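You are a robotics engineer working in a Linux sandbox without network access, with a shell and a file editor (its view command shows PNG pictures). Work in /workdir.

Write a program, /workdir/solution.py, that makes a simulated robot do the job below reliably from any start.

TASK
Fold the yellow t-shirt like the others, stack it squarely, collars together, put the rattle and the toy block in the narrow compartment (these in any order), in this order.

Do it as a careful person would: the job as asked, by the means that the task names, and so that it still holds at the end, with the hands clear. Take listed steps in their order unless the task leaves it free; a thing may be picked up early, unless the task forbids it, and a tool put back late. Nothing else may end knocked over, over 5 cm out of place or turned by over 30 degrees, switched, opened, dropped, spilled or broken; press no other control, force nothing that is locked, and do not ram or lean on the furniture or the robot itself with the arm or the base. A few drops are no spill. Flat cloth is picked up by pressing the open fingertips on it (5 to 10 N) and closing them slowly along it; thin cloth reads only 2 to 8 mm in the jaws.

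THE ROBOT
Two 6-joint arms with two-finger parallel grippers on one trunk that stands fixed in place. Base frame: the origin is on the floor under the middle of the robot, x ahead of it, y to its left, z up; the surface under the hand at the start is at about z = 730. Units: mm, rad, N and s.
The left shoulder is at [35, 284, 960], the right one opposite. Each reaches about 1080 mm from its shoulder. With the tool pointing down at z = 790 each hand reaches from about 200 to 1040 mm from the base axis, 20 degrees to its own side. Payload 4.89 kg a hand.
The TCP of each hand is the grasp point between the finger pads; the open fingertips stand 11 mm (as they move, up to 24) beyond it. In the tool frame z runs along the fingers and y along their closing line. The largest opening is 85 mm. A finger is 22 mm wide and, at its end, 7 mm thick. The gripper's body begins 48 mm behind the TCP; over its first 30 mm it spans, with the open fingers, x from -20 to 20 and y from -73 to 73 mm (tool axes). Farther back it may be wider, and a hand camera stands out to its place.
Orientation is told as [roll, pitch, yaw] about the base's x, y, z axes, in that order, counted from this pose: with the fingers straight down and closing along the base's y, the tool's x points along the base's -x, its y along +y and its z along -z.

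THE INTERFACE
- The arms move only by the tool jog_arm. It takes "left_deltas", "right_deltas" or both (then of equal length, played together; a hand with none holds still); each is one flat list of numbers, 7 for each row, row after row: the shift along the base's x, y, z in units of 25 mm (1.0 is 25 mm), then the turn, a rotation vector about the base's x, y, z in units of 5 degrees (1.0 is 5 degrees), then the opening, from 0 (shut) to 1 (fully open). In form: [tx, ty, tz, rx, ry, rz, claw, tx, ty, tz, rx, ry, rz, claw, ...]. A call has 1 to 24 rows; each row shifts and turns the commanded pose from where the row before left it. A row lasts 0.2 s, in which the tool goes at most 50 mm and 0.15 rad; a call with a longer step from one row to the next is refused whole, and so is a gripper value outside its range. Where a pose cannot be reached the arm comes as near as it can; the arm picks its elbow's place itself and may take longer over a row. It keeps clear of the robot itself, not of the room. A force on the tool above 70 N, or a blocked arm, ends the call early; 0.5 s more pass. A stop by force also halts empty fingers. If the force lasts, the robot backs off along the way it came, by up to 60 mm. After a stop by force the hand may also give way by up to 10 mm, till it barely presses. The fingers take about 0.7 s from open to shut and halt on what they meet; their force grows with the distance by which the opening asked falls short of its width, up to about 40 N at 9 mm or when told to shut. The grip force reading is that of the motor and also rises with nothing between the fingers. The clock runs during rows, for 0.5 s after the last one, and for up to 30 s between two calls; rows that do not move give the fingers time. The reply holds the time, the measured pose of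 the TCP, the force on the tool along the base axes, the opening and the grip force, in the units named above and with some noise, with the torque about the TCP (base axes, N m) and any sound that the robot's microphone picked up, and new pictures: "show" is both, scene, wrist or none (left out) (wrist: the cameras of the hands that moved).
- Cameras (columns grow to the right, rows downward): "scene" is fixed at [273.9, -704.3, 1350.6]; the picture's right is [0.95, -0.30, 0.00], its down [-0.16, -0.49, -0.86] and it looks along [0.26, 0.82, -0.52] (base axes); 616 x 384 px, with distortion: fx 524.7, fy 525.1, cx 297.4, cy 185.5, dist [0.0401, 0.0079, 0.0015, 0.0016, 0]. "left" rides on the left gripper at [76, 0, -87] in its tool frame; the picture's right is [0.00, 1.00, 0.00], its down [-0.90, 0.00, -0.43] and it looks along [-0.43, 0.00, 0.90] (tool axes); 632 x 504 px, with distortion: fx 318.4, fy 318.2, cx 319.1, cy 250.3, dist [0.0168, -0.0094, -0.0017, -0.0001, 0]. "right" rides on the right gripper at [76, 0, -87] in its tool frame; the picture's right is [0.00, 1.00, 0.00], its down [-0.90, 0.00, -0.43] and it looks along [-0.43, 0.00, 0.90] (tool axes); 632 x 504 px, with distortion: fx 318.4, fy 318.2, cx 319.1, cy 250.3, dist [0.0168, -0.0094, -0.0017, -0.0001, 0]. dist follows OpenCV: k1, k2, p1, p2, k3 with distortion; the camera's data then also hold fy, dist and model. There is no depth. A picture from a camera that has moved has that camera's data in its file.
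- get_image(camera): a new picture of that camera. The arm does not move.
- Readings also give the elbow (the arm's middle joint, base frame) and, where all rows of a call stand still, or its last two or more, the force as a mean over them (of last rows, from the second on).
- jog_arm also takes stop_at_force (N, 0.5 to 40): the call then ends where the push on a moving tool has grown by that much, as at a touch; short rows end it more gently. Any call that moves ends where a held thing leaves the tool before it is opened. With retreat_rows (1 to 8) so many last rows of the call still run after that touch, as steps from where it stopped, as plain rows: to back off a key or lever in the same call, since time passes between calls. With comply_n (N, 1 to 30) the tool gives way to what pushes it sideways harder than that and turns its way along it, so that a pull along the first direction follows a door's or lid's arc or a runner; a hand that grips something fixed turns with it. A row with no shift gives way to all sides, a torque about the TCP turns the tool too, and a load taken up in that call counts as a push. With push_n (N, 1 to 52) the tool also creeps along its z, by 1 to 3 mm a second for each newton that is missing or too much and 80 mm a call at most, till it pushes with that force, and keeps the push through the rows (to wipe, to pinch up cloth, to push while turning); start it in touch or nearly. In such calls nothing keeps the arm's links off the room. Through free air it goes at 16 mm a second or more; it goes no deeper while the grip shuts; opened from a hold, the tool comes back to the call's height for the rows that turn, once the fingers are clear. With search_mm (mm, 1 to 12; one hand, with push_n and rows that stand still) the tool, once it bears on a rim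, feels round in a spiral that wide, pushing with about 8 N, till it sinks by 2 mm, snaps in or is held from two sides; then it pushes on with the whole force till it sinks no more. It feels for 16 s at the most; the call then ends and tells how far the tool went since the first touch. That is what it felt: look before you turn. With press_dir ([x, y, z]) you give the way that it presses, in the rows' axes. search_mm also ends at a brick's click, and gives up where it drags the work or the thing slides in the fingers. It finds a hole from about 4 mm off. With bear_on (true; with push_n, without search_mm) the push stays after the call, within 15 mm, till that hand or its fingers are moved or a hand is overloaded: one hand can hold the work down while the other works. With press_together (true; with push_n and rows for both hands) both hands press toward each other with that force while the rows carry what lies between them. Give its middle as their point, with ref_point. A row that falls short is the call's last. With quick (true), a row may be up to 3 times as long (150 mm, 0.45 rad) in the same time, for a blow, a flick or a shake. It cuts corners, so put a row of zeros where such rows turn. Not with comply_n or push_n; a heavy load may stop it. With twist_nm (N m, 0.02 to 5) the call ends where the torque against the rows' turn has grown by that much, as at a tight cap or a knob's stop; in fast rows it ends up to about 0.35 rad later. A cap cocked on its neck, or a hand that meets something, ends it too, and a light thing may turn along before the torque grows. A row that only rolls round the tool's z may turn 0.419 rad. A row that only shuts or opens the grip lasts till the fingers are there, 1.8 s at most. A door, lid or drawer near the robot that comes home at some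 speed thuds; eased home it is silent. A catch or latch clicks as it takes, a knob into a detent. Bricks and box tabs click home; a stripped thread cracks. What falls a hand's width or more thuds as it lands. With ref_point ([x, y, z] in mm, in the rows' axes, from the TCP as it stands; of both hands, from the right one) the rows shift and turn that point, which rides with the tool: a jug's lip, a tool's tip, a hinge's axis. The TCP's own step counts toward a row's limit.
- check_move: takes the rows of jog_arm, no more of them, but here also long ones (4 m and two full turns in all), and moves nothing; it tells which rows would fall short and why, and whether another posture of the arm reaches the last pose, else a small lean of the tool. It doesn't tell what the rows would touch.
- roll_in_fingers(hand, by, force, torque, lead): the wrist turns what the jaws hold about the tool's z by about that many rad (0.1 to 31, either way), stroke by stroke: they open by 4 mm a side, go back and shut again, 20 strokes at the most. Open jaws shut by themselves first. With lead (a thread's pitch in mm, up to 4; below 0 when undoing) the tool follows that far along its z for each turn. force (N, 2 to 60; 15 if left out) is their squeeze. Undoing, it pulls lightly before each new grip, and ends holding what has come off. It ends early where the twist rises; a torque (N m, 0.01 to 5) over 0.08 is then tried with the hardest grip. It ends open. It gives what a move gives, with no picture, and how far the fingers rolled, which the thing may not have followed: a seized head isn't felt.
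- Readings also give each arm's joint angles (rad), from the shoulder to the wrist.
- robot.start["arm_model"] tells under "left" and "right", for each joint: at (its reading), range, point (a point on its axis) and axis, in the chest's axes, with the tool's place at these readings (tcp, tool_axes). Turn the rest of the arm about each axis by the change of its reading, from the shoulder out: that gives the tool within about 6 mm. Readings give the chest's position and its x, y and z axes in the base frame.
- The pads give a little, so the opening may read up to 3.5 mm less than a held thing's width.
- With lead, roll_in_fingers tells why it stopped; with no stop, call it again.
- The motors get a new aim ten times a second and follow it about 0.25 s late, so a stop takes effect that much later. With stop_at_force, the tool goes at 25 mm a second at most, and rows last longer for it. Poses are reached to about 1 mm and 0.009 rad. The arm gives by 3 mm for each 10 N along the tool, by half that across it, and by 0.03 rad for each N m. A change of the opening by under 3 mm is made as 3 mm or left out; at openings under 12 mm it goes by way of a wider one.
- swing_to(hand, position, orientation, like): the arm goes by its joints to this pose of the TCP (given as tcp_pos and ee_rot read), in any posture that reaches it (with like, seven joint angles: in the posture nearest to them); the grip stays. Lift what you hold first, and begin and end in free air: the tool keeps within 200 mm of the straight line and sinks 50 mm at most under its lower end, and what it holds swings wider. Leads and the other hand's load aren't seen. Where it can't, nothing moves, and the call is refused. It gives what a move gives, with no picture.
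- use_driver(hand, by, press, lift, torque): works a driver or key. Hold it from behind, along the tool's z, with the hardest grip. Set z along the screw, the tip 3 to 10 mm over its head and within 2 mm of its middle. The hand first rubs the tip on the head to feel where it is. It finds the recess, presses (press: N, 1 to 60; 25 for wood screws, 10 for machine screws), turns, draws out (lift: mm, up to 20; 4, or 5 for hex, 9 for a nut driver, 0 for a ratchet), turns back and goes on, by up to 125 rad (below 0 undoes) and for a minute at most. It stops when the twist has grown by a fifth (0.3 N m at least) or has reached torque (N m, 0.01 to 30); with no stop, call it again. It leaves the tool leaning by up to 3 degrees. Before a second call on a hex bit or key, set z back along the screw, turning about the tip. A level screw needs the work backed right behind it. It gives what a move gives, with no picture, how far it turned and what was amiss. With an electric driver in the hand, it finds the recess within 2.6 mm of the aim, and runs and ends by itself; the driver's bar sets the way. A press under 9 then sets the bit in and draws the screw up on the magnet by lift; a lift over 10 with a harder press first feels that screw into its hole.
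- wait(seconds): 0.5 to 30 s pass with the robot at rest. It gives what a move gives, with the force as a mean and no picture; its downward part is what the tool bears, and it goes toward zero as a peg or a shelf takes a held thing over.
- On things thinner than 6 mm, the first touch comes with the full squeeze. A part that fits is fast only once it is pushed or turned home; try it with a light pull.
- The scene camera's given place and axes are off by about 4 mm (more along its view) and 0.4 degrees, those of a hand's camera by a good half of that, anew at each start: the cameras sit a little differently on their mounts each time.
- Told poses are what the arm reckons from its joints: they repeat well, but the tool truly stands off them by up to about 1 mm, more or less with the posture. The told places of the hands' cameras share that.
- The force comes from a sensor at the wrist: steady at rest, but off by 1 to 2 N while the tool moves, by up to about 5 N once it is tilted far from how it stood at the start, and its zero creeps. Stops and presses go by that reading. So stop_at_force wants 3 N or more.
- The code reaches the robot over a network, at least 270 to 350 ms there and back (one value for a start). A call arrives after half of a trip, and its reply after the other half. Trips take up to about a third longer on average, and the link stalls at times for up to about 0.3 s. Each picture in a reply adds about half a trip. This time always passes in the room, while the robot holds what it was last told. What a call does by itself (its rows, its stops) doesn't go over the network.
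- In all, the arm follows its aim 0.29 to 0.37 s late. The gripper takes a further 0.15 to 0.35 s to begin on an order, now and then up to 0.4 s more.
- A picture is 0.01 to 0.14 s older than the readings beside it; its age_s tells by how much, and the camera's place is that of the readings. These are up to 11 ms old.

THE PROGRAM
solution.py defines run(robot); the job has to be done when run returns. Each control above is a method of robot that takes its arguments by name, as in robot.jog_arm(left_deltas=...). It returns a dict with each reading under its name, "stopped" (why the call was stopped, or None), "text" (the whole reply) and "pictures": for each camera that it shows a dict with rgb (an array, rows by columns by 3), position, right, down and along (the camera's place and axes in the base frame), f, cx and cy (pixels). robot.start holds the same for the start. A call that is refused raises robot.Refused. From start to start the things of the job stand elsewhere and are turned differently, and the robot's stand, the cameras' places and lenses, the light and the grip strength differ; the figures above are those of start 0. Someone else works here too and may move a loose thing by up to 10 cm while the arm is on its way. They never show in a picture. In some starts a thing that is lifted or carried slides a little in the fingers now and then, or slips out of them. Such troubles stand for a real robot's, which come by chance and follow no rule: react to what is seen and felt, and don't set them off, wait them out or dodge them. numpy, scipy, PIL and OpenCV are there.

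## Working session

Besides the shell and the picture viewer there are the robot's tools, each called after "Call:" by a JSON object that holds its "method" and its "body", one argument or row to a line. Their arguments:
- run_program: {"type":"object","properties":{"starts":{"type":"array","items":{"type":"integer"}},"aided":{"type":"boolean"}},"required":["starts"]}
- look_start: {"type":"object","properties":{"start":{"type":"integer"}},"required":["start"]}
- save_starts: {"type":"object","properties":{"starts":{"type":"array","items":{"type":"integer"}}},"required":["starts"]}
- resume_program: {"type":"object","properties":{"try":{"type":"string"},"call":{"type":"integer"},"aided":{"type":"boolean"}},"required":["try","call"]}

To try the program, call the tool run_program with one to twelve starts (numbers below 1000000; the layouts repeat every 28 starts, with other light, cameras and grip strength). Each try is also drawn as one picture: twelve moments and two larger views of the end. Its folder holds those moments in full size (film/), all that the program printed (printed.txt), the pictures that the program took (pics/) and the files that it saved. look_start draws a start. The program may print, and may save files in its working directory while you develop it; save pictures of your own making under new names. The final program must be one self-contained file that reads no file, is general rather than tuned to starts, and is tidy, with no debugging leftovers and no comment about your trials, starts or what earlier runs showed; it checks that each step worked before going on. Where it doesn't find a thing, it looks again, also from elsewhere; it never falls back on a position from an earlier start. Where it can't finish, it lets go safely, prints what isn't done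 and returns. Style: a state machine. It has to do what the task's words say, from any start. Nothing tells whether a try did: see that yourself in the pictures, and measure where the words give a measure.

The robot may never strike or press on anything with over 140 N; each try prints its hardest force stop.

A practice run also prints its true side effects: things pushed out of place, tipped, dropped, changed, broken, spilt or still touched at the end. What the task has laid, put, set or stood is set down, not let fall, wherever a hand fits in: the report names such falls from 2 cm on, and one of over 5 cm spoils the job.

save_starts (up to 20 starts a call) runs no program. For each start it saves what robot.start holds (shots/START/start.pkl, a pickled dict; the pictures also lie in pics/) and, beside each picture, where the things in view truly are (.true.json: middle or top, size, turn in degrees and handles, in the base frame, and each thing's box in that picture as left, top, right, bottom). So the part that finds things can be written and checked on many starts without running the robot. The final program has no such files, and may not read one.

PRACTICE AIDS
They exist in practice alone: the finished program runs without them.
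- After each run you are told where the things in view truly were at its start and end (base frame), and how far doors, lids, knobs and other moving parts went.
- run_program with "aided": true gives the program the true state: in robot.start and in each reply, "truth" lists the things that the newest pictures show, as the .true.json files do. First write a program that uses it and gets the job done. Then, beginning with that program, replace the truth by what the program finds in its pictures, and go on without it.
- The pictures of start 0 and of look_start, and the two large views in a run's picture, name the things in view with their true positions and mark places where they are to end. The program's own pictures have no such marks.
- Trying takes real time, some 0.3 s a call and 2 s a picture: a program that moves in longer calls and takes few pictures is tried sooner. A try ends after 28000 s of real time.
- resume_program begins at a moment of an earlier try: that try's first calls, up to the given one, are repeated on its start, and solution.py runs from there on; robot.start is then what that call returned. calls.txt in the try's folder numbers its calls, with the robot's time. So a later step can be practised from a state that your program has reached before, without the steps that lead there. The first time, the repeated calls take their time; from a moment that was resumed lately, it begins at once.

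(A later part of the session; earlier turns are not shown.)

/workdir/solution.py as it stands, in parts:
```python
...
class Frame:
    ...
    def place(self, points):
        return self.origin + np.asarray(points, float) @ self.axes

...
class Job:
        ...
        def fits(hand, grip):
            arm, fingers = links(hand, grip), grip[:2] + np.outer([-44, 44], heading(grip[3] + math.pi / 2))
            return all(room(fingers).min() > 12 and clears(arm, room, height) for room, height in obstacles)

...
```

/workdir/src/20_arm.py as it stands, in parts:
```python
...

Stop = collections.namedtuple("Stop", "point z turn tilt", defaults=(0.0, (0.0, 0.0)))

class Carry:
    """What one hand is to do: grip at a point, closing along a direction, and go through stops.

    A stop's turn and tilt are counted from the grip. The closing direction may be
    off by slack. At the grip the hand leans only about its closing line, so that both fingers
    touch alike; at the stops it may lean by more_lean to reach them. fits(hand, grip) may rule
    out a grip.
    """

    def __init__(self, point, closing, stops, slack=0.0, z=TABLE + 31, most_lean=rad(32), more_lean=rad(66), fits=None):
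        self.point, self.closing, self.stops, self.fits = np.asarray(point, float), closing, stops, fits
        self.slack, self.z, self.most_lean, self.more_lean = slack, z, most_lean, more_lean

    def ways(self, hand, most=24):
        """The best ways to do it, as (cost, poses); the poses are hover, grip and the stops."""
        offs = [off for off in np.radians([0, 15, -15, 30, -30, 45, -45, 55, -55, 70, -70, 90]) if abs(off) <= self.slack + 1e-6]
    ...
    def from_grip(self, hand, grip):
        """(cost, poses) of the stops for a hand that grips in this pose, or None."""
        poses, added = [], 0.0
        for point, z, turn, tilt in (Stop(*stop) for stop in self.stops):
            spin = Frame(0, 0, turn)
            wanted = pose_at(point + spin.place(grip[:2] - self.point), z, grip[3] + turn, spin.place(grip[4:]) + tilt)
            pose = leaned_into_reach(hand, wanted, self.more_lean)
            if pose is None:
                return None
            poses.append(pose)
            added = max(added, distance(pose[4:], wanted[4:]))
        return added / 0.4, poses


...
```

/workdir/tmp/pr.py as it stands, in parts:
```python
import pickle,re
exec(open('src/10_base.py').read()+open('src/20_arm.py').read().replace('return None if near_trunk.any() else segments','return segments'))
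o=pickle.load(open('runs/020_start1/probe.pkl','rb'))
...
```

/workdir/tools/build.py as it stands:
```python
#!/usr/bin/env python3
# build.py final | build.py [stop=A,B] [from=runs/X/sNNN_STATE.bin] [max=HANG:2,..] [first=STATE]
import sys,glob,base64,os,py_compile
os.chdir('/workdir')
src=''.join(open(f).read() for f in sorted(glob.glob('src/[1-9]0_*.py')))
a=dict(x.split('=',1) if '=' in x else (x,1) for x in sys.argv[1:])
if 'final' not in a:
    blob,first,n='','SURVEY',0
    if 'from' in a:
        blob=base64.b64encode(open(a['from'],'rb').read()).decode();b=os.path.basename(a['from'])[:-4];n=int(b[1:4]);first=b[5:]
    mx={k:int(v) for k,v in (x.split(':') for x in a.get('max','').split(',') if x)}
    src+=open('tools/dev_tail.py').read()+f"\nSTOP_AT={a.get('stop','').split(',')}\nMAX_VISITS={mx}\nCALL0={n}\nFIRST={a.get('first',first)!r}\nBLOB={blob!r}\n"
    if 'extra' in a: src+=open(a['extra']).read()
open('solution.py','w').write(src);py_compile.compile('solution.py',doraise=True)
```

```bash
cd /workdir && sed -n 830,1240p solution.py
```

```text
        def bare_share(radius):
            kernel = disc(2 * radius / self.grid.cell).astype(np.float32)
            return 1 - self.grid.sample(cv2.filter2D(self.mask.astype(np.float32), -1, kernel / kernel.sum()), self.rim)

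        sharp, lonely = bare_share(16), bare_share(45)
        peaks = (sharp == ndimage.maximum_filter1d(sharp, 17, mode="wrap")) & (sharp > 0.6)
        return list(zip(self.rim[peaks], self.inward(20)[peaks], ((sharp + lonely) / 2)[peaks]))

    def misfits(self, place, line):
        frame = Frame(*place)
        beyond = np.minimum(PATTERN_GRID.sample(PATTERN_DEPTH, frame.local(self.rim[::12])) + 12, 0)
        return np.r_[self.depth_at(frame.place(line)), beyond / 4] / math.sqrt(len(line))

    def fitted(self, line, guesses):
        """(misfit in mm, Frame) of the best match of this part of the pattern with the rim."""
        distinct = []
        for guess in sorted(guesses, key=lambda place: np.abs(self.misfits(place, line)).sum()):
            if len(distinct) < 10 and all(distance(guess, other) > 15 for other in distinct):
                distinct.append(guess)
        fits = [optimize.least_squares(self.misfits, guess, args=(line,), loss="soft_l1", f_scale=0.4,
                                       x_scale=[1, 1, 0.01], max_nfev=30) for guess in distinct]
        best = min(fits, key=lambda fit: fit.cost)
        return np.linalg.norm(best.fun), Frame(*best.x)

    def shoulders(self):
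        """(misfit, the shirt's frame) as told by the collar and the shoulders alone."""
        return self.fitted(SHOULDER_LINE, [[*(dip - 10 * heading(way)), way]
                                           for dip, inward in zip(self.rim[::2], self.inward(90)[::2])
                                           for way in inward + np.array([-0.2, 0, 0.2])])

    def whole(self, frame):
        """(misfit, the shirt's frame) as told by all its edges but the sleeves'."""
        return self.fitted(np.vstack([SHOULDER_LINE[6:-6:2], BODY_LINE]), [[*frame.origin, frame.angle]])

    def shows_print(self, frame):
        s, t = frame.local(self.flower).T
        return ((s > 50) & (s < 190) & (np.abs(t) < 60)).sum() * self.grid.cell ** 2 > 40

    def across(self, frame, first, last):
        """The right and the left edge between two stations along the frame."""
        s, t = frame.local(self.rim).T
        band = t[(s > first) & (s < last)]
        if len(band) < 4:
            raise Setback("the shirt isn't where it was laid")
        return band.min(), band.max()

    def along(self, frame, right, left):
        """The near and the far edge between two lines along the frame."""
        return self.across(frame.moved(0, -math.pi / 2), -left, -right)

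    def squared(self, frame):
        """(frame, length, width) of the folded shirt; the frame stands at its middle, turned to its sides."""
        for _ in range(2):
            near, far = self.along(frame, -55, 55)
            stations = np.linspace(near + 45, min(far - 25, near + 250), 9)
            edges = np.array([self.across(frame, s - 8, s + 8) for s in stations])
            slope, shift = np.polyfit(stations - (near + far) / 2, edges.mean(1), 1)
            frame = Frame(*frame.at((near + far) / 2, shift), frame.angle + slope)
        return frame, far - near, np.ptp(frame.local(self.rim)[:, 1])


# ---------------------------------------------------------------- the moves that fold

LAID = TABLE + 32
FOLDED_LENGTH, FOLDED_WIDTH = 174.0, 160.0
HEM_TRAVEL, HEM_WIPE, SLEEVE_WIPE = 72.0, 32.0, 45.0
# The ways of a fold, as (share of the distance, share of the height).
ARC = [((1 - math.cos(k * math.pi / 6)) / 2, math.sin(k * math.pi / 6)) for k in range(1, 7)]
PEAK = [(0.02, 0.08), (0.36, 0.92), (0.5, 1), (0.64, 0.92), (0.98, 0.1), (1, 0)]


def fold_stops(start, end, way, height, last_z, wipe):
    """The stops of a fold. The last one is for the open fingers, which wipe the pinched edge flat."""
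    stops = [(start + share * (end - start), TABLE + 27 + share * (last_z - TABLE - 27) + rise * height) for share, rise in way]
    return stops + [(end + wipe * (end - start) / distance(start, end), last_z + 2)]


def trail_move(hand, grip, inward, middle, place, level=TABLE):
    """Hangs the shirt from one corner and drags it out in a line, towards the hand's own side."""
    side = SIDE[hand]
    turn = wrap(place.angle - side * rad(69) - inward)
    way = [(-200, 1200), (-200, 1150), (-110, 1050), (40, 900), (170, 780), (200, 770)]
    stops = [(grip, level + 110, 0.0), (middle, 1200, turn)] + [(place.at(0, side * t), z, turn) for t, z in way]
    return Carry(grip, inward + side * rad(27), stops, slack=rad(45), z=level + 30)


def spread_move(hand, grip, inward, span, place):
    """One hand's part in hanging the shirt taut between two far corners and drawing it out."""
    side = SIDE[hand]
    turn = wrap(place.angle - side * math.pi / 2 - inward)
    way = [(-250, 1060), (-250, 1010), (-40, 790), (0, LAID)]
    stops = [(grip, 900, 0.0)] + [(place.at(s, side * span / 2), z, turn) for s, z in way]
    return Carry(grip, inward, stops, slack=rad(45), z=TABLE + 30)


def lay_flat_move(shirt, place):
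    """Lifts the shirt by its shoulders and lays it down hem first; it turns over if it lay collar away."""
    flip = 1 if math.cos(place.angle - shirt.angle) > 0 else -1
    turn = wrap(place.angle - shirt.angle, math.pi)
    carries = {}
    for hand, side in SIDE.items():
        t = flip * side
        way = [(350, 1115), (350, 1080), (113, 800), (59, LAID)]
        stops = [(shirt.at(120, t * 121), 1000, 0.0)] + [(place.at(s, side * 121), z, turn) for s, z in way]
        carries[hand] = Carry(shirt.at(62, t * 125), shirt.angle - t * rad(25), stops, slack=rad(15), z=TABLE + 30)
    return [carries]


def side_fold_move(outline, shirt, side):
    """Folds one side of the shirt, with its sleeve, towards the middle."""
    hem = outline.along(shirt, *sorted((side * 85, side * 110)))[1] - 15
    edge = abs(outline.across(shirt, hem - 10, hem + 5)[side > 0]) - 14
    stops = fold_stops(shirt.at(hem, side * edge), shirt.at(hem, side * (edge - HEM_TRAVEL)), ARC, 44, TABLE + 36, HEM_WIPE)
    corner = Carry(shirt.at(hem, side * edge), shirt.angle + math.pi / 2, stops, slack=rad(15), z=TABLE + 30)
    s, t = (shirt.local(outline.rim) * [1, side]).T
    tip = np.argmax(t - 0.45 * s)
    s, t = s[tip] + 4, t[tip] - 15
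    short = 22 if t < 170 else 0
    start, end = shirt.at(s, side * t), shirt.at(s, side * (FOLDED_WIDTH + short - t))
    stops = fold_stops(start, end, PEAK, 0.78 * (t - FOLDED_WIDTH / 2), TABLE + 38, SLEEVE_WIPE)
    sleeve = Carry(start, shirt.angle + math.pi / 2, stops, slack=rad(45), z=TABLE + 30)
    return [{hand: corner, OTHER[hand]: sleeve} for hand in HANDS]


def half_fold_move(outline, strip):
    """Folds the hem over to the shoulders, or as near to them as the trunk lets the hands come."""
    collar, hem = outline.along(strip, -55, 55)
    right, left = outline.across(strip, hem - 25, hem - 8)
    apart = max(54, (left - right) / 2 - 20)
    ts = (right + left) / 2 + np.array([apart, -apart])
    grips = np.array([(outline.along(strip, t - 12, t + 12)[1] - 9, t) for t in ts])
    ends = strip.place(grips * [-1, 1] + [2 * (collar + FOLDED_LENGTH) + 25, 0])
    room = ends[:, 0].min() - TRUNK_FRONT - 72
    ends += max(0, -room) * heading(strip.angle)
    return [{hand: Carry(start, strip.angle, fold_stops(start, end, PEAK, 115, TABLE + 45, np.clip(room, 0, 35)), z=TABLE + 31)
             for hand, start, end in zip(HANDS, strip.place(grips), ends)}]


def stack_move(outline, packet, length, pile, level=TABLE):
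    """Lifts the folded shirt by its fold and lays it on the pile, collar first. packet points to the fold."""
    flip = 1 if math.cos(pile.angle - packet.angle) > 0 else -1
    turn = wrap(pile.angle - packet.angle, math.pi)
    hang = length - 11
    carries = {}
    for hand, side in SIDE.items():
        t = flip * side * 59
        s = outline.along(packet, t - 8, t + 8)[1] - 11
        stops = [(packet.at(s - back, t), level + rise, 0.0) for back, rise in ((0, 60), (85, 170), (105, 260))]
        top, far = PILE_TOP + hang + 24, length / 2 + 5
        way = [(far, top + 30), (far, top - 13), (far - 80, top - 78), (far - 133, top - 126), (far - hang + 4, PILE_TOP + 37)]
        stops += [(pile.at(a, side * 59 + 3), z, turn) for a, z in way]
        carries[hand] = Carry(packet.at(s, t), packet.angle, stops, z=level + 34)
    return [carries]


def patting_moves(pile):
    """Pats the stacked shirt flat, from its collar to its fold."""
    low, high = PILE_TOP + 35, PILE_TOP + 72
    spots = [(s, t * (-1) ** row) for row, s in enumerate((50, 5, -40, -70)) for t in (-48, 0, 48)]
    stops = [(pile.at(s, t), z) for s, t in spots for z in (high, low, high)]
    return [{hand: Carry(pile.origin, pile.angle + math.pi / 2, stops, rad(90), high, rad(40), rad(20))} for hand in HANDS]


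# ---------------------------------------------------------------- where there is room to work

Work = collections.namedtuple("Work", "ground grips angles")
WORK = {
    "trail": Work(np.array([(-40, -250), (45, -250), (95, 50), (95, 215), (-100, 215), (-100, 50)]),
                  {"right": [(0, -200), (0, 170)], "left": [(0, 200), (0, -170)]}, {0: 0}),
    "spread": Work(np.array([(15, -215), (15, 215), (-170, 150), (-256, -115), (-170, -135)]),
                   {"right": [(0, -190), (-250, -190), (-170, 0)], "left": [(0, 190), (-250, 190)]},
                   {20: 0, 10: 0.1, 0: 0.3, -10: 0.8, -20: 1.5}),
    "flat": Work(PATTERN * (1.04, 1), {"right": [(335, -112), (335, 0), (96, 190), (59, -121), (20, -55)],
                                       "left": [(335, 112), (335, 0), (96, -190), (59, 121), (20, 55)]},
                 {0: 0, 10: 0.3, -10: 0.3, 20: 1.0, -20: 1.0}),
}


def reach_cost(hand, points):
    radius = np.linalg.norm(points - SHOULDER[hand][:2], axis=-1)
    return (np.maximum(radius - 850, 0) / 60) ** 2 + (np.maximum(275 - points[..., 0], 0) / 25) ** 2 + (radius / 1200) ** 2


def best_place(work, table, room, toys):
    """(cost, Frame) of the best place for this kind of work; a toy in the way adds to the cost."""
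    origins = Grid((table.front + 190, table.right + 400), (190, 400), 12.0).points.reshape(-1, 1, 2)
    rim = traced(np.vstack([work.ground, work.ground[:1]]), 30)
    options = []
    for degrees, extra in work.angles.items():
        turned = Frame(0, 0, rad(degrees))
        points = origins + turned.place(rim)
        cost = extra + (np.maximum(38 - room(points).min(1), 0) / 9) ** 2
        cost += (np.maximum(26 - table.inside(points).min(1), 0) / 7) ** 2
        for hand, grips in work.grips.items():
            cost += reach_cost(hand, origins + turned.place(grips)).sum(1)
        inner = origins + turned.place(np.vstack([rim, (rim + rim.mean(0)) / 2, rim.mean(0)]))
        for toy in toys:
            cost += 1.5 * (np.linalg.norm(inner - toy.origin, axis=-1).min(1) < TOY_ROOM)
        options.append((cost.min(), Frame(*origins[cost.argmin(), 0], rad(degrees))))
    return min(options, key=lambda option: option[0])


TOY_ROOM = 85.0
TOY_GRIP_Z, TOY_LIFT = TABLE + 27, 44.0
GRIP_LEAD = {"rattle": 26.0, "toy block": 0.0}


def toy_moves(name, toy, spot, ways, fits):
    """The ways to take a toy to the spot: squarely and to lie along one of the ways, or anyhow if they are None."""
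    rattle, anyhow = name == "rattle", ways is None
    lead = GRIP_LEAD[name]
    closings = [math.pi / 2] if rattle else [0, math.pi / 2]
    turns = np.radians([0, 25, -25, 50, -50]) if anyhow else [wrap(way - toy.angle) for way in ways]
    slack, most_lean = (rad(55 if rattle else 15), rad(63)) if anyhow else (rad(15 if rattle else 0), rad(40))
    moves = []
    for closing, turn, hand in itertools.product(closings, turns, HANDS):
        grip, end = toy.at(lead, 0), spot + lead * heading(toy.angle + turn)
        high = TOY_GRIP_Z + TOY_LIFT
        stops = [(grip, high, 0.0), (end, high, turn), (end, TOY_GRIP_Z - 4, turn)]
        moves.append({hand: Carry(grip, toy.angle + closing, stops, slack, TOY_GRIP_Z, most_lean, rad(6), fits)})
    return moves


def rake_moves(name, toy, tray):
    """Sweeps the shut fingers just over the tray's wall, outwards against the toy."""
    z, half = TABLE + 53, TRAY[0][:, :2].max(0)
    local = tray.local(toy.at(GRIP_LEAD[name], 0))
    outward = np.sign(local) * np.eye(2)[np.argmax(np.abs(local) - half)]
    wall = local - outward * (outward @ local - np.abs(outward) @ half)
    start, end = tray.place(wall - 13 * outward), tray.place(wall + 48 * outward)
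    return [{hand: Carry(start, angle_of(end - start), [(end, z)], rad(15), z, rad(50), rad(6))} for hand in HANDS]


def tray_moves(tray, goal, side):
    """Slides the tray by the outer wall of its narrow compartment."""
    z = TABLE + 36
    return [{hand: Carry(tray.at(s, side * 157), tray.angle + math.pi / 2,
                         [(goal.at(s, side * 157), z, wrap(goal.angle - tray.angle))], z=z, most_lean=rad(50), more_lean=0)}
            for hand in HANDS for s in (-10, -60)]


# ---------------------------------------------------------------- the job

State = enum.Enum("State", "SURVEY MAKE_ROOM INSPECT HANG TRAIL SPREAD LAY_FLAT FOLD_SIDES FOLD_HALF STACK "
                           "SMOOTH CHECK_STACK RETURN_TRAY PUT_TOYS DONE")
SPREADING = (State.INSPECT, State.HANG, State.TRAIL, State.SPREAD, State.LAY_FLAT)
FOLDING = (State.FOLD_SIDES, State.FOLD_HALF)
STACKING = (State.STACK, State.CHECK_STACK)
MOST_VISITS = collections.defaultdict(lambda: 12, {State.SURVEY: 4, State.INSPECT: 48, State.HANG: 20, State.SPREAD: 32})
CLOSE, FAR = 330.0, 470.0
SEARCH_POINTS = [(750, -250), (750, 200), (500, -250), (500, 200), (1000, -250), (1000, 200), (750, 600)]


class Job:
    """The state machine. Each state is the method of its name and returns the state that follows."""

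    def __init__(self, robot):
        self.arms, self.visits, self.misses = Arms(robot), collections.Counter(), 0
        self.table = self.tray = self.tray_home = self.pile = self.places = None
        self.toys, self.toys_to_put, self.toys_carried = {}, list(TOY_SOLIDS), set()
        self.outline = self.shirt = self.shirt_at = self.shirt_level = None
        self.grips_tried, self.lays, self.sides_to_fold, self.stacked = [], 0, [], False

    def run(self, state=State.SURVEY):
        while state is not State.DONE:
            self.visits[state] += 1
            if self.visits[state] > MOST_VISITS[state]:
                state = self.give_up(state)
                continue
            try:
                state = getattr(self, state.name.lower())()
                self.misses, self.arms.doubted_camera = 0, None
            except Setback as setback:
                state = self.recover(state, setback)
        self.finish()

    # ---- finding things

    def locate_tray(self, pictures=()):
        """Looks at the tray and the pile from above, searching for them if need be."""
        guesses = [self.pile.origin] if self.pile else [glimpse_pile(picture) for picture in pictures]
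        for point in [guess for guess in guesses if guess is not None] + SEARCH_POINTS:
            for aim in ((70, 40), (70, 40), (110, 0)):
                picture = self.arms.look(np.add(point, aim), 440)
                glimpsed = glimpse_pile(picture)
                if glimpsed is None:
                    break
                pile = find_pile(picture, glimpsed) if distance(glimpsed, point) < 70 else None
                tray = pile and find_tray(picture, [Frame(*pile.at(0, t), pile.angle) for t in (52, -52)], False)
                if tray:
                    self.pile, self.tray = pile, tray
                    return picture
                point = glimpsed
        raise NotFound("the tray with the pile isn't found")

    def locate_loaded_tray(self):
        """Looks at the tray while the yellow shirt may hide the pile."""
        shifts = Grid((20, 20), 100, 40).points.reshape(-1, 2)
        for aim in ((60, 60), (0, 0), (120, 150)):
            picture = self.arms.look(self.tray.origin + aim, 440)
            tray = find_tray(picture, [self.tray.moved(shift) for shift in shifts], self.shirt_level > TABLE)
            if tray:
                self.note_tray_at(tray)
                return picture
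        raise NotFound("the tray isn't found")

    def note_tray_at(self, tray):
        if self.shirt_level > TABLE:
            self.shirt_at = tray.place(self.tray.local(self.shirt_at))
        self.pile, self.tray = self.pile_with(tray), tray

    def pile_with(self, tray):
        return Frame(*tray.place(self.tray.local(self.pile.origin)), self.pile.angle + tray.angle - self.tray.angle)

    def narrow_side(self):
        return -np.sign(self.tray.local(self.pile.origin)[1])

    def can_pinch_at(self, point):
        """Whether the fingers meet nothing there but cloth and the table."""
        return point[0] > self.table.front + 16 and (np.abs(self.tray.local(point)) > (145, 185)).any()

    def on_free_table(self):
        outside_tray = self.table.room(self.table.under(self.tray))
        return lambda points: (self.table.inside(points) > 4) & (outside_tray(points) > 5)

    def locate_toy(self, name):
        """Looks for the toy where it was and all round, and closely where a picture shows a part of it."""
        near = [self.toys[name].origin] if name in self.toys else []
        around = [(self.table.front + u, self.tray.origin[1] + v) for u in (560, 330) for v in (380, 80, 620)]
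        looks = [(point, CLOSE) for point in near] + [(point, FAR) for point in near + around]
        while looks:
            point, height = looks.pop(0)
            picture = self.arms.look(np.add(point, (30, 0)), height)
            found = find_toys(picture, point, 400, self.on_free_table())
            self.toys.update({other: frame for other, (_, frame) in found.items()})
            if name in found:
                return
            glimpsed = find_toys(picture, point, 400, self.on_free_table(), wholly=False)
            if name in glimpsed and height == FAR:
                looks.insert(0, (glimpsed[name][1].origin, CLOSE))
        raise NotFound(f"the {name} isn't found")

    def observe(self, ahead=110, thickness=3):
        """Finds the shirt's outline, with as many pictures as it takes to see all of it."""
        grid = Grid(self.shirt_at, 480, 1.5)
        known, mask, flower = (np.zeros(grid.points.shape[:2], bool) for _ in range(3))
        aims = [self.shirt_at + shift for shift in ((ahead, 0), (100, -250), (100, 250), (330, 0), (-80, 0))]
        for _ in range(6):
            view = TopView(self.arms.look(aims.pop(0), FAR), grid, self.shirt_level + thickness)
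            mask |= view.shirt() & ~known
            flower |= view.flower() & ~known
            known |= view.seen
            hidden = grown(mask, 5) & ~known
            if hidden.sum() > 12:
                aims.insert(0, grid.points[part_with_most(hidden, hidden)].mean(0) + (70, 0))
            elif mask.any():
                self.outline = Outline(grid, part_with_most(closed(mask, 5), mask), flower)
                self.shirt_at = self.outline.centre
                return self.outline
            if not aims:
                break
        raise NotFound("the shirt isn't found")

    def planned(self, alternatives):
        """The best plan that the hands can get to; after misses, the next best."""
        plans = [plan for _, plan in ranked_plans(alternatives)
                 if self.arms.routes_to({hand: poses[0] for hand, poses in plan.items()}, parked=True)]
        if not plans:
            raise Setback("the hands can't get there")
        return plans[self.misses // 2 % len(plans)]

    # ---- making room

    def survey(self):
        pictures = [self.arms.robot.start["pictures"][hand] for hand in ("right", "left")] if self.pile is None else []
        self.arms.measure_empty_width()
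        pictures.append(self.locate_tray(pictures))
        self.tray_home = self.tray_home or self.tray
        for shift in ((-200, 100), (200, 300), (-200, 560), (200, 560)):
            pictures.append(self.arms.look(self.tray.origin + shift, FAR))
        self.table = TableMap()
        for picture in pictures:
            self.table.add(picture)
        self.table.find_edges(self.tray)
        sightings = [(score, name, frame) for picture in pictures
                     for name, (score, frame) in find_toys(picture, self.tray.origin + (0, 250), 420, self.on_free_table()).items()]
        self.toys = {name: frame for _, name, frame in sorted(sightings, key=lambda sighting: sighting[0])}
        for name in TOY_SOLIDS:
            if name not in self.toys:
                self.locate_toy(name)
        self.table.settle(self.tray, self.toys.values())
        if not self.table.cloth.any():
            raise NotFound("the yellow shirt isn't found")
        self.shirt_at, self.shirt_level = self.table.grid.points[self.table.cloth].mean(0), TABLE
        return State.MAKE_ROOM

    def toys_in(self, cells, margin):
        room = self.table.room(cells)
        return [name for name, toy in self.toys.items() if room(footprint(name, toy)).min() < margin]

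    def cost_of_sliding(self, goal):
        """What it costs to slide the tray there, with the toys that have to give way; infinite if it can't go."""
        if goal is self.tray:
            return 0.0
        swept, corners = self.table.under(self.tray, goal), goal.place(TRAY[0][:, :2])
        on_table = self.table.front + 15 < corners[:, 0].min() and corners[:, 0].max() < self.table.back - 15
        if not on_table or (swept & self.table.taken).any() or not best_plan(tray_moves(self.tray, goal, self.narrow_side())):
            return math.inf
        plans = [self.plan_toy(name, self.toys[name].origin, None, self.toys) for name in self.toys_in(swept, 20)]
        return 1.2 + distance(goal.origin, self.tray.origin) / 300 + sum(1 + plan[0] / 3 if plan else math.inf for plan in plans)
```

```bash
cd /workdir && sed -n 1240,1664p solution.py
```

```text
    def rearrange(self, tray, needed):
        """Takes the toys off the needed cells and out of the tray's way, and slides the tray to its place."""
        swept = self.table.under(self.tray, tray) & (tray is not self.tray)
        for name in sorted(self.toys, key=lambda name: self.toys[name].origin[0]):
            if name in self.toys_in(needed, 35) + self.toys_in(swept, 20):
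                self.set_aside(name, needed | swept | self.table.cloth, self.toys[name].origin)
        if tray is not self.tray:
            self.slide_tray(tray)

    def make_room(self):
        """Chooses the places to work at, with the tray where it is or pushed back, and clears them."""
        if self.visits[State.MAKE_ROOM] > 1:
            self.locate_loaded_tray()
            for name in list(self.toys):
                with contextlib.suppress(Setback):
                    self.locate_toy(name)
        options = []
        for tray in [self.tray] + [Frame(*(self.tray_home.origin + (push, 0)), 0) for push in (50, 90, 120, 150, 175, 195)]:
            sliding = self.cost_of_sliding(tray)
            if sliding < math.inf:
                room = self.table.room(self.table.taken | self.table.under(tray))
                places = {kind: best_place(work, self.table, room, self.toys.values()) for kind, work in WORK.items()}
                options.append((1.5 * sliding + sum(cost for cost, _ in places.values()), tray, places))
        _, tray, places = min(options, key=lambda option: option[0])
        self.places = {kind: frame for kind, (_, frame) in places.items()}
        self.rearrange(tray, self.table.grid.drawn([self.places[kind].place(work.ground) for kind, work in WORK.items()]))
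        return State.INSPECT

    def slide_tray(self, goal):
        plan = self.planned(tray_moves(self.tray, goal, self.narrow_side()))
        (hand, (hover, grip, end)), = plan.items()
        self.arms.travel({hand: hover}, opening=0.35)
        self.arms.follow({hand: [backed_off(grip, 30)]})
        blocked = self.arms.follow({hand: [grip]}, stop_at_force=8)
        if not blocked:
            self.arms.set_jaws([hand], [0.0, 0.0])
        if blocked or not 2 < self.arms.width(hand) < 12:
            self.arms.let_go([hand], 0.35)
            raise Missed("the tray's wall was missed")
        blocked = self.arms.follow({hand: [end]}, stop_at_force=18)
        self.arms.let_go([hand], 0.35)
        if blocked:
            raise Setback("the tray doesn't slide")
        self.note_tray_at(goal)

    # ---- the toys

    def plan_toy(self, name, spot, ways, toys):
        def fits(hand, grip):
            arm, fingers = links(hand, grip), grip[:2] + np.outer([-44, 44], heading(grip[3] + math.pi / 2))
            return all(room(fingers).min() > 12 and clears(arm, room, height) for room, height in obstacles)

        table = self.table
        others = table.grid.drawn([footprint(other, toy) for other, toy in toys.items() if other != name])
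        pile = table.grid.drawn([self.pile.place(box(PILE_LENGTH, PILE_WIDTH, 0, 0)[:, :2])])
        obstacles = [(table.room(table.under(self.tray)), 30), (table.room(table.taken | others), 50),
                     (table.room(pile), 90), (table.tall, 320)]
        return best_plan(toy_moves(name, toys[name], spot, ways, fits))

    def move_toy(self, name, spot, ways, floor):
        """Takes the toy to the spot and sets it down. Returns False if no hand can do that."""
        for _ in range(4):
            toy, plan = self.toys[name], self.plan_toy(name, spot, ways, self.toys)
            if plan is None:
                return False
            (hand, (hover, grip, lifted, over, down)), = plan[1].items()
            self.arms.travel({hand: hover}, opening=1.0)
            found = find_toys(self.arms.picture(hand), toy.origin, 190, self.on_free_table(), wholly=False)
            if name in found:
                self.toys[name] = found[name][1]
            else:
                self.locate_toy(name)
                self.arms.travel({hand: hover}, opening=1.0)
            seen = self.toys[name]
            if distance(seen.origin, toy.origin) < 12 and abs(wrap(seen.angle - toy.angle, math.pi / 2)) < rad(12):
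                grip[:2] += seen.origin - toy.origin
                break
        else:
            raise Setback(f"the {name} doesn't keep its place")
        self.arms.opening[hand] = 0.8
        self.arms.follow({hand: [backed_off(grip, 45)]})
        blocked = self.arms.follow({hand: [grip]}, stop_at_force=8)
        if not blocked:
            self.arms.set_jaws([hand], [0.0, 0.0])
        if blocked or not 20 < self.arms.width(hand) < 60:
            self.arms.let_go([hand], 0.8)
            raise Missed(f"the {name} was missed")
        self.toys_carried.add(name)
        self.carry_toy(name, hand, lifted, over)
        self.set_down(hand, raised(down, down[2] + floor - TABLE))
        return True

    def carry_toy(self, name, hand, lifted, over):
        """Carries the toy low, and by feel near the tray: it may have sunk in the fingers."""
        way = np.linspace(lifted, over, 25)
        near_tray = self.table.room(self.table.under(self.tray))(way[:, :2]) < 75
        turned = way[np.argmax(near_tray) if near_tray.any() else -1]
        turned[3] = over[3]
        in_hand = Frame(*lifted[[0, 1, 3]]).local(self.toys[name].origin)
        angle = self.toys[name].angle - lifted[3]
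        try:
            self.arms.carry({hand: [lifted, turned]}, pace=30)
            if near_tray.any() and self.arms.follow({hand: [over]}, pace=25, stop_at_force=4):
                self.arms.carry({hand: [turned]}, pace=30)
                self.set_down(hand, raised(turned, TOY_GRIP_Z - 4))
                raise Setback(f"the {name} met something on its way")
        finally:
            here = Frame(*self.arms.pose(hand)[[0, 1, 3]])
            self.toys[name] = Frame(*here.place(in_hand), here.angle + angle)

    def set_down(self, hand, pose):
        self.arms.follow({hand: [pose]}, stop_at_force=5)
        held = self.arms.width(hand)
        self.arms.let_go([hand], min(1.0, (held + 14) / 85))
        if held < 8:
            raise Setback("the toy has slipped from the fingers")

    def set_aside(self, name, needed, near):
        """Puts the toy on a free spot, well in reach and close to near, where it doesn't block the other."""
        def in_reach(toys):
            return all(self.plan_toy(other, toy.origin, None, toys) for other, toy in toys.items() if other != name)

        points = self.table.grid.points[::3, ::3].reshape(-1, 2)
        free = self.table.room(self.table.taken | self.table.under(self.tray))(points) > 80
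        free &= (self.table.room(needed)(points) > TOY_ROOM) & (self.table.inside(points) > 70)
        for other, toy in self.toys.items():
            free &= (other == name) | (np.linalg.norm(points - toy.origin, axis=1) > 125)
        points = points[free]
        cost = np.linalg.norm(points - near, axis=1) / 150 + np.minimum(*(reach_cost(hand, points) for hand in HANDS))
        spots = points[np.argsort(cost)]
        could_block = in_reach({other: toy for other, toy in self.toys.items() if other != name})
        while len(spots):
            blocks = could_block and not in_reach({**self.toys, name: Frame(*spots[0], self.toys[name].angle)})
            if not blocks and self.move_toy(name, spots[0], None, TABLE):
                return
            spots = spots[np.linalg.norm(spots - spots[0], axis=1) > 50]
        raise Setback(f"there is no spot for the {name}")

    def put_toys(self):
        """Looks into the narrow compartment and fetches a toy that is still missing there."""
        picture = self.locate_loaded_tray()
        if distance(self.tray.origin, self.tray_home.origin) > 35 and self.visits[State.RETURN_TRAY] < 8:
            return State.RETURN_TRAY
        compartment = Frame(*self.tray.at(0, self.narrow_side() * COMPARTMENT_OFFSET), self.tray.angle)
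        inside = {name: s for name, s in find_toys_in(picture, compartment).items() if name in self.toys_carried}
        self.toys = {name: toy for name, toy in self.toys.items() if name not in inside}
        self.toys_to_put = [name for name in dict.fromkeys(self.toys_to_put + list(TOY_SOLIDS)) if name not in inside]
        if not self.toys_to_put:
            return State.DONE
        name = self.toys_to_put[0]
        self.locate_toy(name)
        end = -np.sign(sum(inside.values())) or (1 if name == "rattle" else -1)
        spot = compartment.at(end * (48 if name == "rattle" else 66), 0)
        ways = compartment.angle + np.radians([0, 180, 12, 168, -12, 192] if name == "rattle" else range(0, 360, 30))
        if self.move_toy(name, spot, ways, TRAY_FLOOR):
            return State.PUT_TOYS
        toy = self.toys[name]
        if name in self.toys_in(self.table.under(self.tray), 45) and not self.plan_toy(name, toy.origin, None, self.toys):
            self.rake_from_tray(name)
        else:
            self.set_aside(name, self.table.under(self.tray), self.tray.at(-150, self.narrow_side() * 270))
        return State.PUT_TOYS

    def rake_from_tray(self, name):
        """Pushes a toy away from the tray's wall, where the fingers don't fit round it."""
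        (hand, (hover, start, end)), = self.planned(rake_moves(name, self.toys[name], self.tray)).items()
        self.arms.travel({hand: hover}, opening=0.0)
        self.arms.follow({hand: [backed_off(start, 35)]})
        blocked = self.arms.follow({hand: [start]}, stop_at_force=5) or self.arms.follow({hand: [end]}, stop_at_force=8)
        self.arms.lift_off([hand])
        self.arms.set_jaws([hand], [1.0])
        if blocked:
            raise Missed(f"the {name} can't be pushed clear of the tray")

    # ---- spreading the shirt

    def inspect(self):
        outline = self.observe()
        misfit, self.shirt = outline.shoulders()
        if misfit > 6.5 or outline.area < 55000:
            self.shirt = None
            return State.HANG
        facing = math.cos(self.shirt.angle - self.places["flat"].angle)
        if outline.shows_print(self.shirt) != (facing < 0):
            return State.HANG
        misfit, whole = outline.whole(self.shirt)
        if misfit < 6 and distance(whole.at(170, 0), self.places["flat"].at(170, 0)) < 45 and facing > 0.95:
            self.shirt, self.sides_to_fold = whole, [-1, 1]
            return State.FOLD_SIDES
        return State.LAY_FLAT if self.lays < 2 and best_plan(lay_flat_move(self.shirt, self.places["flat"])) else State.HANG

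    def hang(self):
        """The right hand takes a corner: of a heap, one that sticks out; of a half-open shirt, the one that hung lowest;
        of an open shirt, one that will bring its back to the top."""
        outline, self.lays = self.outline, 0

        def merit(corner):
            tip, _, sticks_out = corner
            if self.shirt:
                side = 1 if outline.shows_print(self.shirt) else -1
                return -min(distance(tip, self.shirt.at(s, side * t)) for s, t in (SLEEVE_TIP, (LENGTH, HALF_WIDTH)))
            if self.visits[State.SPREAD]:
                return -self.places["spread"].local(tip)[0]
            return sticks_out + (outline.centre[1] - tip[1]) / 1500 + distance(tip, outline.centre) / 3000

        grips = [(tip + 18 * heading(inward), inward, TABLE) for tip, inward, _ in sorted(outline.corners(), key=merit, reverse=True)]
        grips = [grip for grip in grips if self.can_pinch_at(grip[0]) and sum(distance(grip[0], p) < 15 for p in self.grips_tried) < 2]
        on_pile = outline.points[(np.abs(self.pile.local(outline.points)) < 55).all(1)]
        if len(on_pile):
            grips.append((on_pile[np.argmax(outline.depth_at(on_pile))], self.pile.angle, PILE_TOP + 15))
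        for hand in ("right", "left"):
            for grip, inward, level in grips:
                move = trail_move(hand, grip, inward, outline.centre, self.places["trail"], level)
                plan = best_plan([{hand: move}])
                if plan and self.arms.routes_to({hand: plan[1][hand][0]}, parked=True):
                    self.grips_tried.append(grip)
                    self.arms.pinch(plan[1])
                    self.grips_tried.clear()
                    self.drag_out(hand, plan[1][hand][2:])
                    return State.SPREAD
        raise Setback("no corner of the shirt is in reach")

    def drag_out(self, hand, poses):
        self.shirt_at, self.shirt_level = poses[1][:2], TABLE
        self.arms.carry({hand: poses[:3]}, rest=3)
        self.shirt_at = self.places["trail"].origin
        self.arms.carry({hand: poses[3:]})

    def trail(self):
        """The one hand that holds the shirt drags it out anew."""
        hand = next(hand for hand in HANDS if self.arms.holds(hand))
        self.arms.park([OTHER[hand]])
        here = self.arms.pose(hand)
        for inward in here[3] - SIDE[hand] * np.radians([117, -63]):
            move = trail_move(hand, here[:2], inward, here[:2], self.places["trail"], max(TABLE, here[2] - 110))
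            way = move.from_grip(hand, pose_at(here, here[2], here[3]))
            if way:
                self.drag_out(hand, way[1])
                return State.SPREAD
        raise Setback("the shirt can't be dragged out from here")

    def spread(self):
        """The free hand takes the far end of the trail; if that is long enough, both spread the shirt."""
        holder = next(hand for hand in HANDS if self.arms.holds(hand))
        free, here = OTHER[holder], self.arms.pose(holder)
        outline = self.observe(ahead=60)
        reaches = np.linalg.norm(outline.rim - here[:2], axis=1)
        far = np.argmax(reaches)
        inward = outline.inward(24)[far]
        grip = outline.rim[far] + 17 * heading(inward)
        if reaches.min() > 130 or not self.can_pinch_at(grip):
            self.release()
            raise Setback("the shirt doesn't trail from the hand")
        span = distance(grip, here) - 8
        place = self.places["spread"]
        held = spread_move(holder, here[:2], here[3] - SIDE[holder] * math.pi / 2, span, place).from_grip(holder, here)
        plan = held and agree({holder: [(held[0], [here, here] + held[1])],
                               free: spread_move(free, grip, inward, span, place).ways(free)})
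        if span < 240 or not plan:
            self.arms.pinch(self.planned([{free: Carry(grip, inward, [], slack=rad(90), z=TABLE + 30)}]))
            self.arms.let_go([holder])
            return State.TRAIL
        self.arms.pinch({free: plan[1][free]})
        self.shirt_at = place.at(-90, 0)
        self.arms.carry({hand: poses[2:] for hand, poses in plan[1].items()})
        self.arms.let_go(HANDS)
        return State.INSPECT

    def lay_flat(self):
        plan = self.planned(lay_flat_move(self.shirt, self.places["flat"]))
        self.arms.pinch(plan)
        self.lays += 1
        self.shirt_at = self.places["flat"].at(190, 0)
        self.arms.carry({hand: poses[2:4] for hand, poses in plan.items()}, rest=4)
        self.arms.carry({hand: poses[4:] for hand, poses in plan.items()})
        self.arms.let_go(HANDS)
        return State.INSPECT

    # ---- folding and stacking

    def fold(self, alternatives, opening, pace):
        """Pinches the cloth, lays it over and wipes it flat."""
        plan, self.outline = self.planned(alternatives), None
        self.arms.pinch(plan, opening)
        self.arms.carry({hand: poses[2:-1] for hand, poses in plan.items()}, pace)
        self.arms.set_jaws(plan, [0.45] * 3)
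        self.arms.follow({hand: poses[-1:] for hand, poses in plan.items()}, pace=20)
        self.arms.lift_off(plan)

    def fold_sides(self):
        side = self.sides_to_fold[0]
        self.fold(side_fold_move(self.outline or self.observe(), self.shirt, side), opening=0.35, pace=25)
        edge = abs(self.observe().across(self.shirt, 0, LENGTH)[side > 0])
        if edge > FOLDED_WIDTH / 2 + 18:
            raise Setback("the side didn't stay folded")
        self.sides_to_fold.pop(0)
        return State.FOLD_SIDES if self.sides_to_fold else State.FOLD_HALF

    def fold_half(self):
        strip, length, width = (self.outline or self.observe()).squared(self.shirt)
        if abs(length - LENGTH) > 25 or abs(width - FOLDED_WIDTH) > 24:
            raise Setback("the folded sides are untidy")
        self.fold(half_fold_move(self.outline, strip), opening=0.4, pace=28)
        self.shirt, self.shirt_at = strip, strip.at(-85, 0)
        return State.STACK

    def packet(self):
        """Looks at the folded shirt. Returns its frame, which points to the fold, and its length."""
        self.shirt, length, width = self.observe(ahead=50, thickness=12).squared(self.shirt)
        if abs(length - PILE_LENGTH) > 27 or abs(width - PILE_WIDTH) > 27:
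            raise Setback("the folded shirt has the wrong size")
        return self.shirt, length

    def stack(self):
        packet, length = self.packet()
        self.locate_tray()
        self.table.cloth = self.table.grid.drawn([self.outline.rim])
        options = []
        for tray in [self.tray] + [self.tray_home.moved((-x, y)) for x in (0, 60, 120) for y in (0, 60, 120)]:
            cost = self.cost_of_sliding(tray) + 1.2 * (distance(tray.origin, self.tray_home.origin) > 15)
            if cost < math.inf and not (self.table.under(self.tray, tray) & grown(self.table.cloth, 11)).any():
                plan = best_plan(stack_move(self.outline, packet, length, self.pile_with(tray)))
                options += [(cost + 1.3 * plan[0], tray)] if plan else []
        if not options:
            raise Setback("the pile is out of reach")
        tray = min(options, key=lambda option: option[0])[1]
        if tray is not self.tray:
            self.rearrange(tray, self.table.cloth)
            self.locate_tray()
        self.lay_on_pile(packet, length, self.pile)
        return State.SMOOTH

    def lay_on_pile(self, packet, length, aim):
        plan = self.planned(stack_move(self.outline, packet, length, aim, self.shirt_level))
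        self.arms.pinch(plan, opening=0.45, force=7)
        self.arms.carry({hand: poses[2:5] for hand, poses in plan.items()}, pace=30)
        self.arms.carry({hand: poses[5:6] for hand, poses in plan.items()}, pace=30, rest=5)
        self.shirt, self.shirt_at, self.shirt_level = aim.moved(0, math.pi), aim.origin, PILE_TOP
        self.table.cloth[:] = False
        self.arms.carry({hand: poses[6:] for hand, poses in plan.items()}, pace=25)
        self.arms.let_go(HANDS, 0.45)

    def smooth(self):
        (hand, poses), = self.planned(patting_moves(self.pile)).items()
        self.arms.travel({hand: poses[0]}, opening=0.35)
        self.arms.follow({hand: poses[2:]}, pace=20)
        self.arms.lift_off([hand])
        return State.CHECK_STACK

    def check_stack(self):
        """Measures the shirt against the pile; if its edges are off, it is lifted and laid again."""
        self.locate_loaded_tray()
        packet, length = self.packet()
        if not self.outline.shows_print(Frame(*packet.at(-length / 2, 0), packet.angle)):
            raise Setback("the shirt's front isn't on top")
        local = self.pile.local(self.outline.rim)
        edges_off = np.array([local.min(0), local.max(0)]) - np.outer([-0.5, 0.5], [PILE_LENGTH, PILE_WIDTH])
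        turn_off = wrap(packet.angle + math.pi - self.pile.angle)
        patience = self.visits[State.CHECK_STACK] < 3
        if np.abs(edges_off).max() > (19 if patience else 24) or abs(turn_off) > rad(9 if patience else 12):
            self.lay_on_pile(packet, length, self.pile.moved(self.pile.origin - self.pile.place(edges_off.mean(0) / 2)))
            return State.SMOOTH
        self.stacked = True
        return State.RETURN_TRAY

    def return_tray(self):
        if self.visits[State.RETURN_TRAY] > 1:
            self.locate_loaded_tray()
        if distance(self.tray.origin, self.tray_home.origin) < 20:
            return State.PUT_TOYS
        self.rearrange(self.tray_home, self.table.cloth)
        return State.RETURN_TRAY

    # ---- when something goes wrong

    def release(self):
        """Lowers whatever the hands hold until it rests, and lets go."""
        hands = [hand for hand in HANDS if self.arms.opening[hand] == 0]
        for hand in hands:
            pose = self.arms.pose(hand)
            low = leaned_into_reach(hand, raised(pose, min(pose[2], LAID)))
            with contextlib.suppress(Setback):
                if self.arms.holds(hand) and low is not None:
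                    self.arms.follow({hand: [low]}, stop_at_force=5)
            with contextlib.suppress(Setback):
                self.arms.let_go([hand], 0.75)

    def recover(self, state, setback):
        """Tells the state from which the job goes on after a setback."""
        missed = isinstance(setback, Missed)
        self.misses += missed
        if isinstance(setback, NotFound):
            self.arms.doubted_camera = OTHER.get(self.arms.doubted_camera, "right")
        if state in SPREADING and state is not State.TRAIL and sum(self.arms.holds(hand) for hand in HANDS) == 1:
            return state if missed else State.TRAIL
        self.release()
        if state is State.PUT_TOYS:
            self.toys_to_put.reverse()
        if state in SPREADING:
            return State.INSPECT
        if state is State.SMOOTH:
            return State.CHECK_STACK
        if state in FOLDING + STACKING and missed or state in STACKING and isinstance(setback, NotFound):
            return state
        if state in FOLDING:
            return State.INSPECT
        return State.MAKE_ROOM if state in STACKING else state

    def give_up(self, state):
        """Leaves out what can't be done, and goes on with what is left."""
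        self.release()
        if state in (State.SURVEY, State.PUT_TOYS):
            return State.DONE
        return State.PUT_TOYS if state is State.RETURN_TRAY else State.RETURN_TRAY

    def finish(self):
        with contextlib.suppress(Setback):
            self.arms.park(HANDS)
        undone = ([] if self.stacked else ["folding and stacking the shirt"]) + [f"putting the {name} away" for name in self.toys_to_put]
        print("Not done: " + ", ".join(undone) if undone else "The job is done.")


def run(robot):
    Job(robot).run()
```

```bash
cd /workdir && python3 - <<'E'
p='src/20_arm.py'
s=open(p).read()
def sub(a,b):
    global s
    assert s.count(a)==1,a
    s=s.replace(a,b)
sub('Stop = collections.namedtuple("Stop", "point z turn tilt", defaults=(0.0, (0.0, 0.0)))','Stop = collections.namedtuple("Stop", "point z turn", defaults=(0.0,))')
sub('''    A stop's turn and tilt are counted from the grip. The closing direction may be
    off by slack. At the grip the hand leans only about its closing line, so that both fingers
    touch alike; at the stops it may lean by more_lean to reach them. fits(hand, grip) may rule
    out a grip.
''','''    A stop's turn is counted from the grip. The closing direction may be off by slack. At the
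    grip the hand leans only about its closing line, so that both fingers touch alike; at the
    stops it may lean by more_lean to reach them. fits(hand, grip) may rule out a grip.
''')
sub('for point, z, turn, tilt in (Stop','for point, z, turn in (Stop')
sub('spin.place(grip[4:]) + tilt)','spin.place(grip[4:]))')
open(p,'w').write(s)
E
python3 tools/build.py final && awk 'length>125{print FILENAME": "FNR": "length}' solution.py; python3 tmp/un.py; grep -n "open(\|truth\|pickle\|import os" solution.py
```

```text
solution.py: 247: 129
solution.py: 691: 131
solution.py: 722: 137
solution.py: 902: 128
solution.py: 963: 127
solution.py: 978: 127
solution.py: 1214: 132
solution.py: 1235: 126
solution.py: 1238: 129
solution.py: 1445: 134
solution.py: 1446: 135
solution.py: 1658: 137
attrs never read set()
1664 lines; longest [137, 137, 135, 134, 132, 131, 129, 129, 128, 127, 127, 126]
["# The tray's frame points the way the collars do; the narrow compartment lies at one of its ends.", "# In the shirt's frame s runs from the tips of the collar to the hem.", '# The ways of a fold, as (share of the distance, share of the height).', '# ---- finding things', '# ---- making room', '# ---- the toys', '# ---- spreading the shirt', '# ---- folding and stacking', '# ---- when something goes wrong']
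['print(', 'print(', 'print(', 'print(', 'print(', 'print(', 'print(', 'print(']
```

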